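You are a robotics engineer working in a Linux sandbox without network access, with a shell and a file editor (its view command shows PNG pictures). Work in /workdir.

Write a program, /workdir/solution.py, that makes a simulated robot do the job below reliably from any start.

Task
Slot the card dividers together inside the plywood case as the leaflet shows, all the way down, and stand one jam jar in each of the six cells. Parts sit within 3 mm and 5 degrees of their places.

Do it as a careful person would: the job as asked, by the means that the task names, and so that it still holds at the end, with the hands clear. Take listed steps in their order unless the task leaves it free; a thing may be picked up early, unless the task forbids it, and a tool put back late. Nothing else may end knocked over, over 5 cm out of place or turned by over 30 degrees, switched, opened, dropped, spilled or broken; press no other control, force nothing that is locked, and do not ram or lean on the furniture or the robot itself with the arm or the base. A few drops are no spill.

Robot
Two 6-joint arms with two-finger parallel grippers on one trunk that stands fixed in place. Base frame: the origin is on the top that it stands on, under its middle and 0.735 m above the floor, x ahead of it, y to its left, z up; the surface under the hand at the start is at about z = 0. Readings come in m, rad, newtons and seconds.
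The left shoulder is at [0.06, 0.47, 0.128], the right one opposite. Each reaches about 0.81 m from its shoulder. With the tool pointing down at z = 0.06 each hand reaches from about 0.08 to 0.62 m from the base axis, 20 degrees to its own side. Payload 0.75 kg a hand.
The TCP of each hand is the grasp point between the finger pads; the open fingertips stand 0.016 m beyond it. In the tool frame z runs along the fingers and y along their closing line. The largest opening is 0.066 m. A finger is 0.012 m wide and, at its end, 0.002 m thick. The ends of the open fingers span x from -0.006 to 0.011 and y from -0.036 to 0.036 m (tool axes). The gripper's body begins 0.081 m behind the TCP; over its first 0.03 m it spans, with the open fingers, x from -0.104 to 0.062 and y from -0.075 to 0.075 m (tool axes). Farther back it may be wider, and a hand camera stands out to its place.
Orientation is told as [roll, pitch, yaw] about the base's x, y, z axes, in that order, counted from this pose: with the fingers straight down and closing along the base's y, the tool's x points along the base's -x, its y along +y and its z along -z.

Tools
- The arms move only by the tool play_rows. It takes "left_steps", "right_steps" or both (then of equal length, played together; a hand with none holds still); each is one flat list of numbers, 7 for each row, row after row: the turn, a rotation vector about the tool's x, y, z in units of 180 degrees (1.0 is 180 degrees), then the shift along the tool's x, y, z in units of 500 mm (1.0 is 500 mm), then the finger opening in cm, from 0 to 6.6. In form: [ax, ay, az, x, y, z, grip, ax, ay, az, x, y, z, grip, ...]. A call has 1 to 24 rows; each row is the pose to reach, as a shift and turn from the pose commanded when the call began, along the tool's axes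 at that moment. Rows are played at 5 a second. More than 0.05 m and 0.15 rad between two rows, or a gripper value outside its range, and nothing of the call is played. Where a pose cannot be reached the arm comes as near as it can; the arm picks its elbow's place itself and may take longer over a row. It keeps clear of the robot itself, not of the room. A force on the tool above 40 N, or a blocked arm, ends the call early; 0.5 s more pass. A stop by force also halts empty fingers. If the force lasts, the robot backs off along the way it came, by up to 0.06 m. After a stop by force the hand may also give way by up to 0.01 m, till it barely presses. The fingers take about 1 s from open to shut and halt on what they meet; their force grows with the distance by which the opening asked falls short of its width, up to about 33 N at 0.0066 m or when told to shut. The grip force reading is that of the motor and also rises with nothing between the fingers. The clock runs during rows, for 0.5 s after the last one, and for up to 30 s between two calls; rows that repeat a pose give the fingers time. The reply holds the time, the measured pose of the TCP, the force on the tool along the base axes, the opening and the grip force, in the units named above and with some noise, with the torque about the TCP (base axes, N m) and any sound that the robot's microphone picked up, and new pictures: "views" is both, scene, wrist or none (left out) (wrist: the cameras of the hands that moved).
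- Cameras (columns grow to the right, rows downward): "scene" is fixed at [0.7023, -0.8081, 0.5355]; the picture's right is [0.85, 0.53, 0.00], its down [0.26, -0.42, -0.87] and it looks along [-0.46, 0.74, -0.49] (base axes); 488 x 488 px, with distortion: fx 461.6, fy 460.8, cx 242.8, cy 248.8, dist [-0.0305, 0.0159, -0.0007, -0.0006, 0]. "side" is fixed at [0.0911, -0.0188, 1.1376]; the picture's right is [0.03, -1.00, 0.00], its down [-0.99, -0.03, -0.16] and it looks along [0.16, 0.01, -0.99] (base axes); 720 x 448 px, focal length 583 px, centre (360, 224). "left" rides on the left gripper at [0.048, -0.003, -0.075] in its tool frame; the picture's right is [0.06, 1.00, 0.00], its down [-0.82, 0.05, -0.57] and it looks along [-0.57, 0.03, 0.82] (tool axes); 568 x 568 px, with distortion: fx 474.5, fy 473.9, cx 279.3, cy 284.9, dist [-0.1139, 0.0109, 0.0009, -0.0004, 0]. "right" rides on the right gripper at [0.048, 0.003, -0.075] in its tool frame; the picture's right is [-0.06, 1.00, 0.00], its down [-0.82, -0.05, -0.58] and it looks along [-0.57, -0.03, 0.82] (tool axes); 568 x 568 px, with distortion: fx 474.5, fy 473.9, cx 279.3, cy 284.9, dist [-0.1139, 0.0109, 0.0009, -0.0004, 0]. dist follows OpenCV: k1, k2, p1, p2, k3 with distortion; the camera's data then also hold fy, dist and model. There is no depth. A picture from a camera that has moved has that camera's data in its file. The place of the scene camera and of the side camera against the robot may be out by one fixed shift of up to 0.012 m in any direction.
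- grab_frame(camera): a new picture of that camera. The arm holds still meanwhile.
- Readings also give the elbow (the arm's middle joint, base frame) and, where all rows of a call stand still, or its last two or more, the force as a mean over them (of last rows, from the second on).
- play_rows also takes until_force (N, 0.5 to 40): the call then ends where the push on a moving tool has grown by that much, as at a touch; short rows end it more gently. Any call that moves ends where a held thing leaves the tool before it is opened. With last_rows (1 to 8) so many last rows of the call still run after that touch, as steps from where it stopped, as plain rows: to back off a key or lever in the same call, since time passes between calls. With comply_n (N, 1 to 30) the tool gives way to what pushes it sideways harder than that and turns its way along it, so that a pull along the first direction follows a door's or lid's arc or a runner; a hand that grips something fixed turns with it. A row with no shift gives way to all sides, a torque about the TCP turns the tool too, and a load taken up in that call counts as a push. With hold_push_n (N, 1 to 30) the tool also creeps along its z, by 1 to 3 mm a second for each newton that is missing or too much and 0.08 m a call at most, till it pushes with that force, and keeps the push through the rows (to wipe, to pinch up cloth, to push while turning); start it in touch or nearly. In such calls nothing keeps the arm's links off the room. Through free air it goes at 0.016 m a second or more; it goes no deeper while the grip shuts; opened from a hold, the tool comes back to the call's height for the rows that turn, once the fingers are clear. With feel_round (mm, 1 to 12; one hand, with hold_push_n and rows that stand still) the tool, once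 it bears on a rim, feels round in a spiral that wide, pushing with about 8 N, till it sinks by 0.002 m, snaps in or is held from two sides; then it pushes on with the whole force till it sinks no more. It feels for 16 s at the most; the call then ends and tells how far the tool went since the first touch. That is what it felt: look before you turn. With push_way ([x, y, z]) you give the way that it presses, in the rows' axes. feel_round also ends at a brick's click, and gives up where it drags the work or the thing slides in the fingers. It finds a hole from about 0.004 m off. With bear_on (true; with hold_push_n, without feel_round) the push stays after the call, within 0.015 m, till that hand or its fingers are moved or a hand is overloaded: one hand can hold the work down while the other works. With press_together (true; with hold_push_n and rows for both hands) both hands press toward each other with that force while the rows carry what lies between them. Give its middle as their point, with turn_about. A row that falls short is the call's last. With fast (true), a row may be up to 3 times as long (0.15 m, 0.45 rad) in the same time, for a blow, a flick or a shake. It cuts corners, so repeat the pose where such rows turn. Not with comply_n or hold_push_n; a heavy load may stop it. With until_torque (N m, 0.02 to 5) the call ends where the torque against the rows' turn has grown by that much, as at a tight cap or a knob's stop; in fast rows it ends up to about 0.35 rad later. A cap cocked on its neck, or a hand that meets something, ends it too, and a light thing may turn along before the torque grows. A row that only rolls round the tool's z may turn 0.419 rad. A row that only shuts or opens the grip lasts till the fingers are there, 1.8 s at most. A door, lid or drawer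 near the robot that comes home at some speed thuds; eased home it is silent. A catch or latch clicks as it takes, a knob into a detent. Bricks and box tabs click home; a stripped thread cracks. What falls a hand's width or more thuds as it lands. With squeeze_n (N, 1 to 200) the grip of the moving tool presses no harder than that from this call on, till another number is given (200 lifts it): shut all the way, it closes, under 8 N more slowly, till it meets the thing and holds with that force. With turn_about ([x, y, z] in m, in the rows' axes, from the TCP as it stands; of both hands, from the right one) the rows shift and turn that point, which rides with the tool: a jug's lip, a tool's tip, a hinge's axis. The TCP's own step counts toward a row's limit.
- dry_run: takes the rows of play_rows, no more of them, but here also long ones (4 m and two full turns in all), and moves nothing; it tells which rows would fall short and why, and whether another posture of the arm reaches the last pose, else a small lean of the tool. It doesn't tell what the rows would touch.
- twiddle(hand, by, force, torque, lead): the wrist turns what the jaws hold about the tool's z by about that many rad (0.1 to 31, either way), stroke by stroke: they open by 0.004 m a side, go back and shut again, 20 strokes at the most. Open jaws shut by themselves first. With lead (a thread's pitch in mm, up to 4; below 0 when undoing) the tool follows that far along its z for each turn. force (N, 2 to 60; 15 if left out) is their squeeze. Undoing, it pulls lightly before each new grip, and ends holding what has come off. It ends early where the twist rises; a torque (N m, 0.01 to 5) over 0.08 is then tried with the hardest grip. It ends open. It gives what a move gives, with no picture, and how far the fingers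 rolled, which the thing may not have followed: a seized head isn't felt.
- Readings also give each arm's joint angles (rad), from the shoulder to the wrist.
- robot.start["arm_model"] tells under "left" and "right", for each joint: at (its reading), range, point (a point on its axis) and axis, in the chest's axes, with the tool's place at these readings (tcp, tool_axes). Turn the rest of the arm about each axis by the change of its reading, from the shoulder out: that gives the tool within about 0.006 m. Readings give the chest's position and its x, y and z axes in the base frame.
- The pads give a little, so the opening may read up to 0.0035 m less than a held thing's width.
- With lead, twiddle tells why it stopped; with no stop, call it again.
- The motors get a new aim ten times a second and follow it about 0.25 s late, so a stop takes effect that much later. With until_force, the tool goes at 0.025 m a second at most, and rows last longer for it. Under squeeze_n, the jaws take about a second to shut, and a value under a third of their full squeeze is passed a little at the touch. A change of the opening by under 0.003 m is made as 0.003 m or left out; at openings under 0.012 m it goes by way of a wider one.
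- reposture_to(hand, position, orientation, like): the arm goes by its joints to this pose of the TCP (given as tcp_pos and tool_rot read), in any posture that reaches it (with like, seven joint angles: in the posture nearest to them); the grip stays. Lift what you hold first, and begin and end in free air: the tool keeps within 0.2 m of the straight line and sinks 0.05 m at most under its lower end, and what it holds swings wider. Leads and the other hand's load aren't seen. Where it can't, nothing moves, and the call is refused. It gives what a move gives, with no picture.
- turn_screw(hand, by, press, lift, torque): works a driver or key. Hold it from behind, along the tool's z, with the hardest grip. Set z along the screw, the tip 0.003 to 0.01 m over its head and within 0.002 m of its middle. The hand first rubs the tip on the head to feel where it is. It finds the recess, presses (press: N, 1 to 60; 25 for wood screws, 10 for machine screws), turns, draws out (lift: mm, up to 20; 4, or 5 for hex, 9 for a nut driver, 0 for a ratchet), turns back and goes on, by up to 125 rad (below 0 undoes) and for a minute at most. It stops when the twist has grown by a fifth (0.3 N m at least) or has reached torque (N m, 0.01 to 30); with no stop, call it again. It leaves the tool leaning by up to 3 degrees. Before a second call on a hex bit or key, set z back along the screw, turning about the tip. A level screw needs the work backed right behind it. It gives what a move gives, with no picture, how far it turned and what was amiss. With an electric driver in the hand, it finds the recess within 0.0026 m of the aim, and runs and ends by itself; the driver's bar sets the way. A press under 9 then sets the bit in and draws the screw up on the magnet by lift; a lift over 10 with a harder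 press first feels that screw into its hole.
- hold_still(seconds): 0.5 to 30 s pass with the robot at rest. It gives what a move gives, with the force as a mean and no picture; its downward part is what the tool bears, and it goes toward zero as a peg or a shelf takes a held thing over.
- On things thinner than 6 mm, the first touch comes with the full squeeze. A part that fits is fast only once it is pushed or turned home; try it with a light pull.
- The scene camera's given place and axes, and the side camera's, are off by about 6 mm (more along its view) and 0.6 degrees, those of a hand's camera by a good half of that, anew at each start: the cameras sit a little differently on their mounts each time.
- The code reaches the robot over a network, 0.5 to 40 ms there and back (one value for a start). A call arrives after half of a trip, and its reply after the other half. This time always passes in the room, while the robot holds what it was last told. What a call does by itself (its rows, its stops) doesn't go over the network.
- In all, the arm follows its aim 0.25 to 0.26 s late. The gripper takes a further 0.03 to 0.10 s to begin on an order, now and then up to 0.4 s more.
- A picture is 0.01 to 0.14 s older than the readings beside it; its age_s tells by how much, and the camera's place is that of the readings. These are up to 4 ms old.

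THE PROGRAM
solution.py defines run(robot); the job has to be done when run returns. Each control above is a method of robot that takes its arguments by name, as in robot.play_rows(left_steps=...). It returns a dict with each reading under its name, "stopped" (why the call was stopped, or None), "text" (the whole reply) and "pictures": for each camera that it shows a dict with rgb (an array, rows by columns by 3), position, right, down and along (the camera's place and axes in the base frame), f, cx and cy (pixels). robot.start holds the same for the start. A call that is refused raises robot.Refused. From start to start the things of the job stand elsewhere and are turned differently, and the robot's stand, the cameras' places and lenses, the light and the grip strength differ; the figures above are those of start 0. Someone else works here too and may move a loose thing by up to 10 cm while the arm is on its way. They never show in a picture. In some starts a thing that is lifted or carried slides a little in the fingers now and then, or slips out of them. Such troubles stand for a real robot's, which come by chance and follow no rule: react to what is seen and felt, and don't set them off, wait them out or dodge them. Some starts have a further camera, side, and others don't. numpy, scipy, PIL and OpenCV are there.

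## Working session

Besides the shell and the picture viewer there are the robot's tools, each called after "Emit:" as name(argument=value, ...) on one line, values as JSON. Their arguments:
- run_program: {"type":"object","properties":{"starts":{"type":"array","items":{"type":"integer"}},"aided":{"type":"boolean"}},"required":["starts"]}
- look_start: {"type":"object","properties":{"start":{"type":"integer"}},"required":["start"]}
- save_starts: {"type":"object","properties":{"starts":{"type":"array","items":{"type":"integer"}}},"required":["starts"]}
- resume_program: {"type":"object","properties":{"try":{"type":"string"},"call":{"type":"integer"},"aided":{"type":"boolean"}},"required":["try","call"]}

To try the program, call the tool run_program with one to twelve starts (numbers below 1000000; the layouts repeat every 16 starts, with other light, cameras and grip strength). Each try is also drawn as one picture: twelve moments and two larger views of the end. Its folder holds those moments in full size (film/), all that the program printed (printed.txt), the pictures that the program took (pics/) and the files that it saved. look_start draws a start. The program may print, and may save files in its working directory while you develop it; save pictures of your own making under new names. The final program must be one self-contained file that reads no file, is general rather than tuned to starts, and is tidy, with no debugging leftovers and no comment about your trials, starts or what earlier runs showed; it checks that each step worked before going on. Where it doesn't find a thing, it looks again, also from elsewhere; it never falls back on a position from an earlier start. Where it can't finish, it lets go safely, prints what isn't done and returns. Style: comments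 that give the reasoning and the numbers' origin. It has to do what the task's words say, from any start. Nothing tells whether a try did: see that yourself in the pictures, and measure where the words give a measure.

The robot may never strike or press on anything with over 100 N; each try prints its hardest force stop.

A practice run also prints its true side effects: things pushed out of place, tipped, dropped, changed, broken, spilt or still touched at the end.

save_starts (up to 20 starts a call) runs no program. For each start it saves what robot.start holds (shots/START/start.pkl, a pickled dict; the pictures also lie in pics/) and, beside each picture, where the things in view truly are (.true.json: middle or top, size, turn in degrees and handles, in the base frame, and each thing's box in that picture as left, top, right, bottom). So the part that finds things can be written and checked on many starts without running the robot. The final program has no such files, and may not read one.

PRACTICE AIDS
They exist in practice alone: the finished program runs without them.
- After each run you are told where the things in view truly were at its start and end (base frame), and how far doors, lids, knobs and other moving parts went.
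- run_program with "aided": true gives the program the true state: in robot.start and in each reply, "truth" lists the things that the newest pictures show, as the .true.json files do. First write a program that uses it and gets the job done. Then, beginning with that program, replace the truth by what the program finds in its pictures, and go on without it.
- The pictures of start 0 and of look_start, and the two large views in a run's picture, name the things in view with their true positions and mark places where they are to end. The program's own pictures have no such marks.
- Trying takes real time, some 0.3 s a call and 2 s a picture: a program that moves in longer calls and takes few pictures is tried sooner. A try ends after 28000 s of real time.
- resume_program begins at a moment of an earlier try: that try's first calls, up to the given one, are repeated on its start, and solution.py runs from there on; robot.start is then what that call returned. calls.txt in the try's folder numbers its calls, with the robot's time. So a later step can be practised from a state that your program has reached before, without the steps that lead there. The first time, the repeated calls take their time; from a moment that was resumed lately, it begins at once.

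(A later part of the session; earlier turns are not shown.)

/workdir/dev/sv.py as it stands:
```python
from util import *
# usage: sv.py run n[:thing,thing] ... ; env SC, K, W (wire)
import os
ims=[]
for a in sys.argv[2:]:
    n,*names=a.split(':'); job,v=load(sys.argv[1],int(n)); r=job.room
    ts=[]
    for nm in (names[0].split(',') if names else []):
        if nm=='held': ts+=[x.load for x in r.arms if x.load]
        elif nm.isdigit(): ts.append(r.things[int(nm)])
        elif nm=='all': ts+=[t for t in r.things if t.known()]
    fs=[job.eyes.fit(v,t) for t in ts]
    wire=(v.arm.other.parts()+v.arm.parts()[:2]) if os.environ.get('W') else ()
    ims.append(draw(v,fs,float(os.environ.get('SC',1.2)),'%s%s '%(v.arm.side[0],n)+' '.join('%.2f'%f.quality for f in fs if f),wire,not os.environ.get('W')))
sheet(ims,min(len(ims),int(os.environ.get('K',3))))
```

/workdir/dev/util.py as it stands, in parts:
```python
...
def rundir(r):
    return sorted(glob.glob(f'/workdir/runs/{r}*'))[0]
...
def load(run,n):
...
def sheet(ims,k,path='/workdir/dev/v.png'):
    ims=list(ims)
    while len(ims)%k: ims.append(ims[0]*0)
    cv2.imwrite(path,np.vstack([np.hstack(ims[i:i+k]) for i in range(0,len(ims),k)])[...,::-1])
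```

View /workdir/dev/v.png

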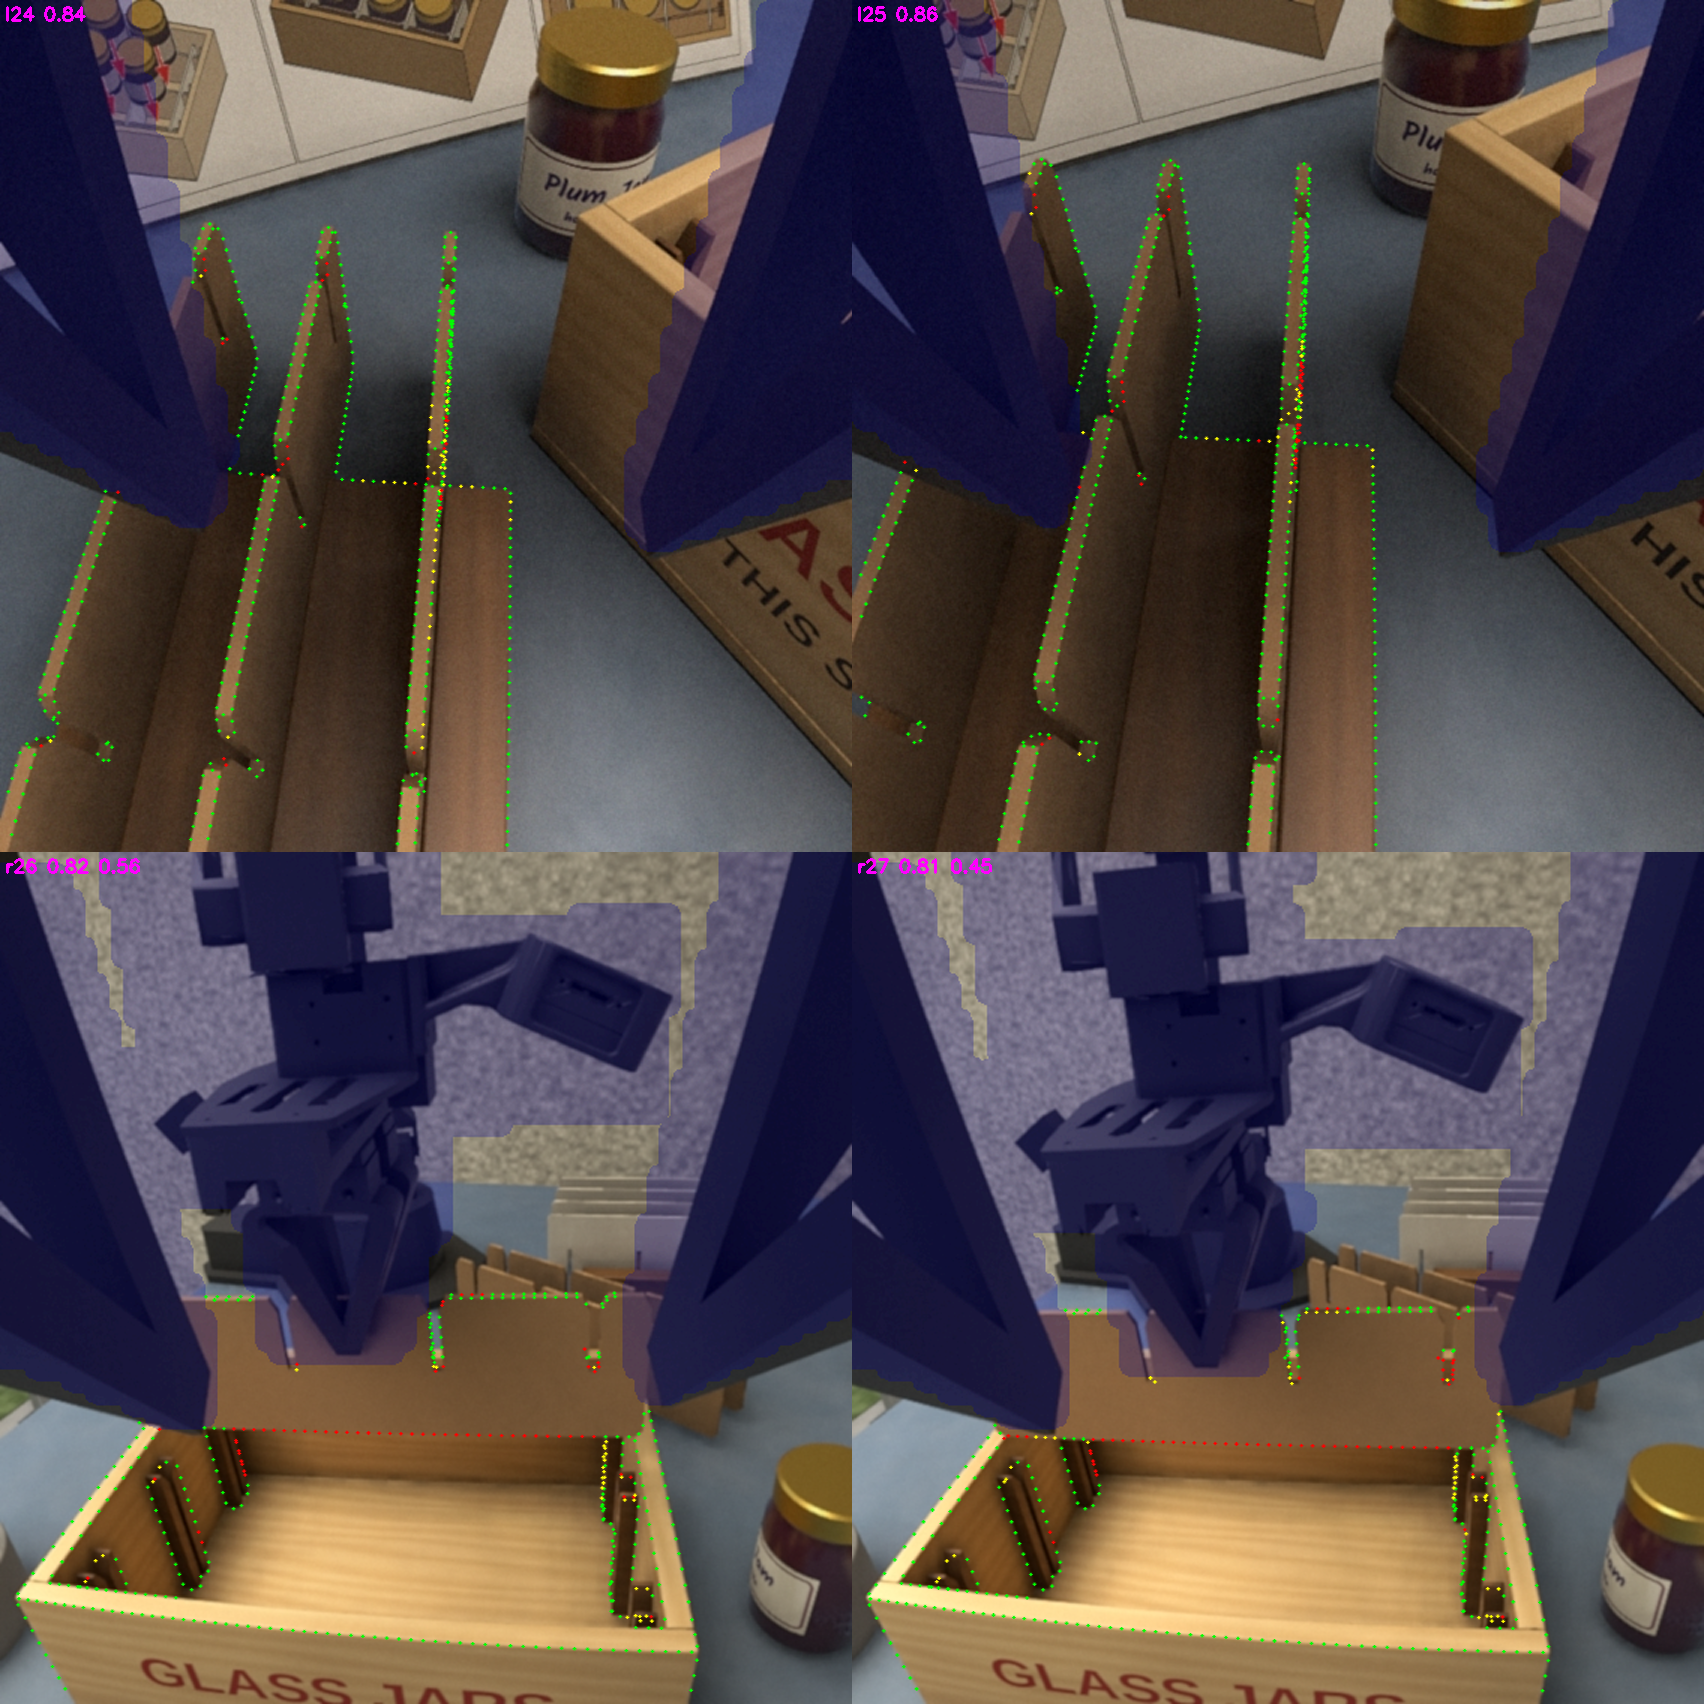

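View /workdir/runs/006_start3/film.png

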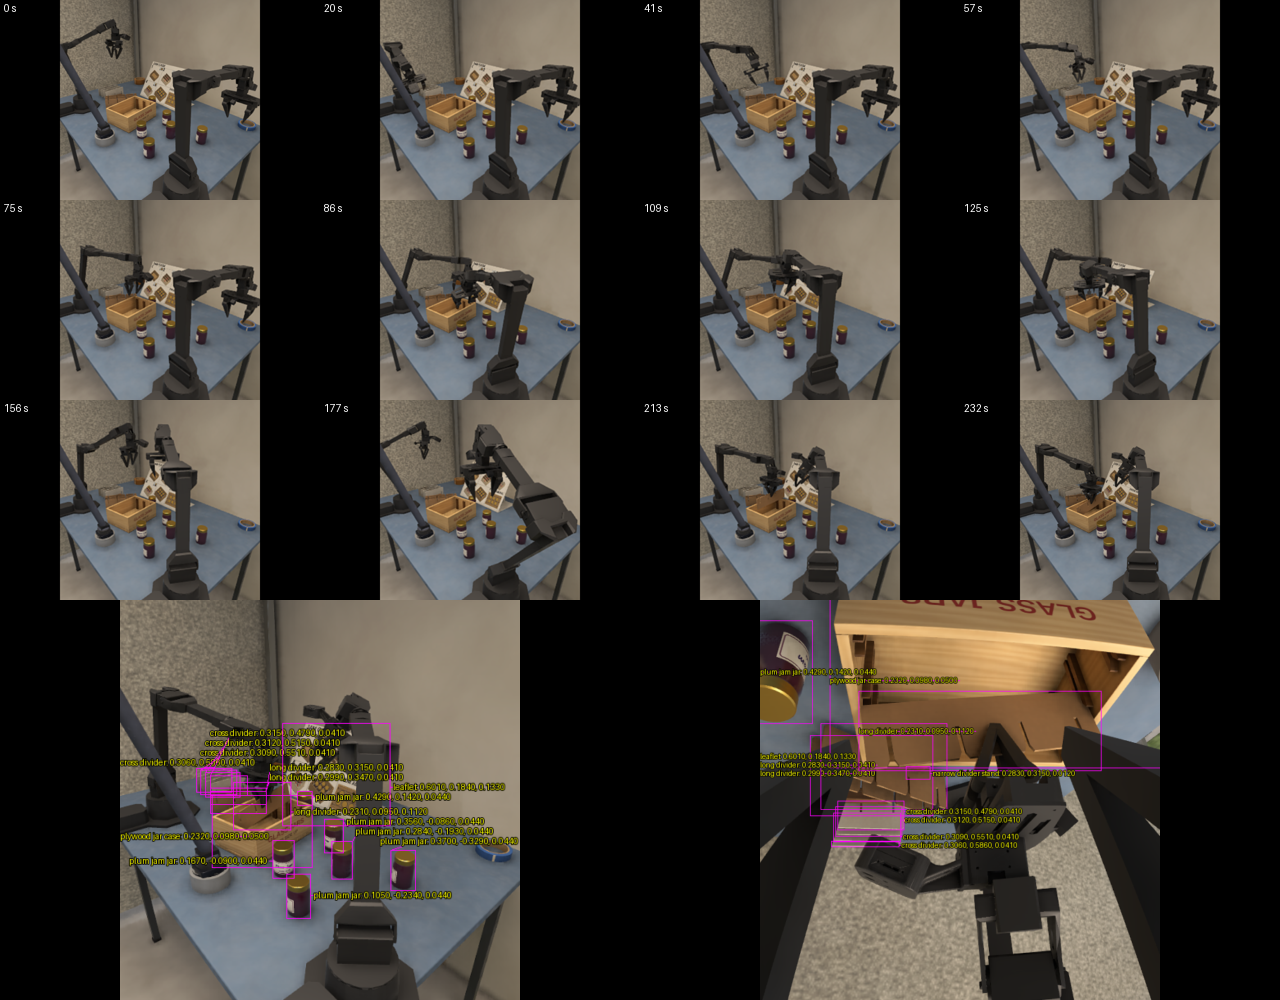

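```bash
cd /workdir && ls runs/006_start3/film; cat > dev/calls.py <<'E'
from util import *
d=rundir(sys.argv[1]); C=pickle.load(open(d+'/calls.pkl','rb')); a,b=int(sys.argv[2]),int(sys.argv[3])
for i,(n,kw,r) in enumerate(C,1):
    if a<=i<=b and n!='grab_frame':
        side='right' if 'right_steps' in kw or kw.get('hand')=='right' else 'left'
        if len(sys.argv)>4: side=sys.argv[4]
        st=kw.get(side+'_steps'); 
        print(i,n[:4],side[0],st and len(st)//7,st and np.array(st[-4:-1])*500,'t',r['time_s'],'p',np.array(r[side+'_tcp_pos'])*1000,np.array(r[side+'_tool_rot'])*1000,'F',r[side+'_force'],r[side+'_torque'],r[side+'_grip_width'],r[side+'_grasp_force'])
E
python3 dev/calls.py 006_start3 92 119
```

```text
00_0s.png
01_20s.png
02_41s.png
03_57s.png
04_75s.png
05_86s.png
06_109s.png
07_125s.png
08_156s.png
09_177s.png
10_213s.png
11_232s.png
93 play l 7 [ 1.39 -1.29 26.95] t 193.1 p [267.7 279.5 107. ] [  30.  -42. -510.] F [0.4, -0.3, 3.2] [0.14, 0.09, 0.01] 0.0659 0.1
94 hold l None None t 194.2 p [267.6 279.6 106.7] [  30.  -40. -510.] F [0.8, 0.1, 4.3] [0.12, 0.1, 0.0] 0.0659 0.1
96 play l 9 [ 2.41 -0.99 41.46] t 196.7 p [265.8 279.4  64.5] [  23.  -37. -506.] F [-0.3, -0.1, 1.5] [-0.17, -0.11, 0.0] 0.0243 0.1
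97 play l 3 [0. 0. 0.] t 198.2 p [265.2 279.9  63.3] [  25.  -31. -506.] F [-1.2, 1.3, 2.4] [-0.17, -0.13, 0.04] 0.0019 26.5
98 play l 9 [ -5.35   1.88 -34.54] t 200.6 p [266.3 281.3  90.7] [  26.  -36. -506.] F [-0.9, 0.0, -6.0] [-0.19, -0.13, 0.04] 0.0019 26.7
99 play l 10 [ -4.33   0.51 -85.21] t 203.1 p [267.5 280.5 176.2] [  28.  -39. -504.] F [0.6, 0.2, -4.5] [-0.07, -0.19, -0.03] 0.0019 27.2
100 play l 17 [ -55.95 -185.85   12.78] t 207.1 p [230.4  88.  170.1] [-16. -40. 186.] F [0.4, -1.0, 3.4] [0.14, 0.08, 0.0] 0.0019 27.1
101 play r 12 [-249.47  -56.19   27.79] t 210.7 p [ 233.3 -119.3  309.5] [ 180. -303. 1729.] F [-3.9, -6.6, -4.9] [-0.22, 0.0, 0.03] 0.0659 0.0
102 play r 7 [ -28.6  -111.67   40.66] t 212.6 p [326.2 -54.  262. ] [  93. -512. 1911.] F [-1.7, -1.7, -1.6] [-0.23, 0.05, 0.06] 0.0659 0.1
103 hold l None None t 213.7 p [230.   88.5 168.4] [-10. -38. 185.] F [1.4, -1.4, 1.3] [0.08, 0.09, 0.01] 0.0019 26.7
105 play l 2 [-3.3   3.58 -0.52] t 214.9 p [230.7  90.4 161.3] [-14. -45. 176.] F [3.8, -9.8, 1.9] [0.15, 0.14, 0.06] 0.0019 27.4
106 hold l None None t 216.0 p [230.9  90.7 161.4] [-14. -45. 176.] F [3.9, -9.4, 1.6] [0.12, 0.08, 0.04] 0.0019 27.5
108 play l 2 [ 1.44 -0.09  9.41] t 217.2 p [231.   91.2 155.9] [-15. -45. 176.] F [1.4, -4.0, 0.2] [-0.06, 0.02, 0.0] 0.0019 27.1
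109 play l 2 [-1.22 -2.12 -9.57] t 218.1 p [230.5  91.3 156.5] [-14. -45. 176.] F [-0.5, -1.1, -4.9] [-0.12, -0.09, 0.02] 0.0019 27.1
110 play l 2 [ 0.9   1.99 -0.06] t 219.1 p [230.8  91.8 159.5] [-19. -46. 176.] F [2.2, -6.7, -1.4] [-0.03, -0.02, 0.02] 0.0019 27.4
111 play l 2 [-0.42 -1.58 10.71] t 220.0 p [231.8  90.1 159.9] [-30. -47. 176.] F [0.6, -1.8, 2.6] [0.17, 0.07, 0.03] 0.0019 27.3
112 play l 2 [2.6  1.69 2.48] t 221.0 p [230.9  92.  156.9] [-14. -44. 176.] F [-1.4, 1.0, 1.6] [-0.05, -0.08, 0.0] 0.0019 27.0
113 play l 2 [ 0.61 -1.87 -6.5 ] t 221.9 p [230.3  92.3 157.9] [-10. -42. 176.] F [-1.5, 6.6, -3.1] [-0.16, -0.05, -0.04] 0.0019 27.2
114 play l 2 [1.78 0.87 3.87] t 222.8 p [229.6  90.2 157.9] [-17. -44. 175.] F [1.3, -3.7, 2.4] [0.16, 0.09, 0.05] 0.0019 26.9
115 play l 2 [-3.12  1.59  1.73] t 223.8 p [230.   90.9 155. ] [-19. -44. 176.] F [1.8, -4.2, 1.9] [0.11, 0.06, -0.01] 0.0019 27.1
116 play l 7 [ 2.24 -0.18 17.55] t 225.7 p [227.9  90.  144.4] [-17. -44. 176.] F [-1.3, -0.7, 6.0] [0.23, -0.11, 0.06] 0.0019 27.2
117 play l 7 [-2.16  0.97 12.52] t 227.6 p [225.3  89.1 133. ] [-21. -42. 169.] F [-2.9, -1.5, 12.1] [0.4, -0.03, 0.09] 0.0019 26.6
118 play l 7 [-2.2   1.   12.44] t 229.6 p [225.5  88.8 132.5] [-42. -40. 168.] F [-6.9, 6.9, 25.1] [0.61, 0.12, 0.09] 0.0022 26.8
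119 play l 9 [-2.83  2.22 19.86] t 231.7 p [226.8  88.7 125. ] [-51. -40. 164.] F [1.0, 0.0, 0.6] [-0.02, -0.06, -0.04] 0.0019 27.0
```

```bash
cd /workdir && cat > dev/t12.py <<'E'
from util import *
log=pickle.load(open('runs/003_start3/log.pkl','rb'))
L={l[0]:l for l in log if l[0]!='go'}
ims=[np.rot90(L[k][2]['pictures']['left']['rgb'],2) for k in ('case_al','case_al2','case_al3','case_al4','case_al5','case_al6','longside2','longside3')]
sheet([np.clip(i*1.5,0,255).astype(np.uint8) for i in ims],4,'/workdir/dev/v2.png')
E
python3 dev/t12.py; SC=0.9 K=4 python3 dev/sv.py 006_start8 1 2 3 4 5 6 7 8 11 12 13:0 14:0
```

```text
(no output)
```

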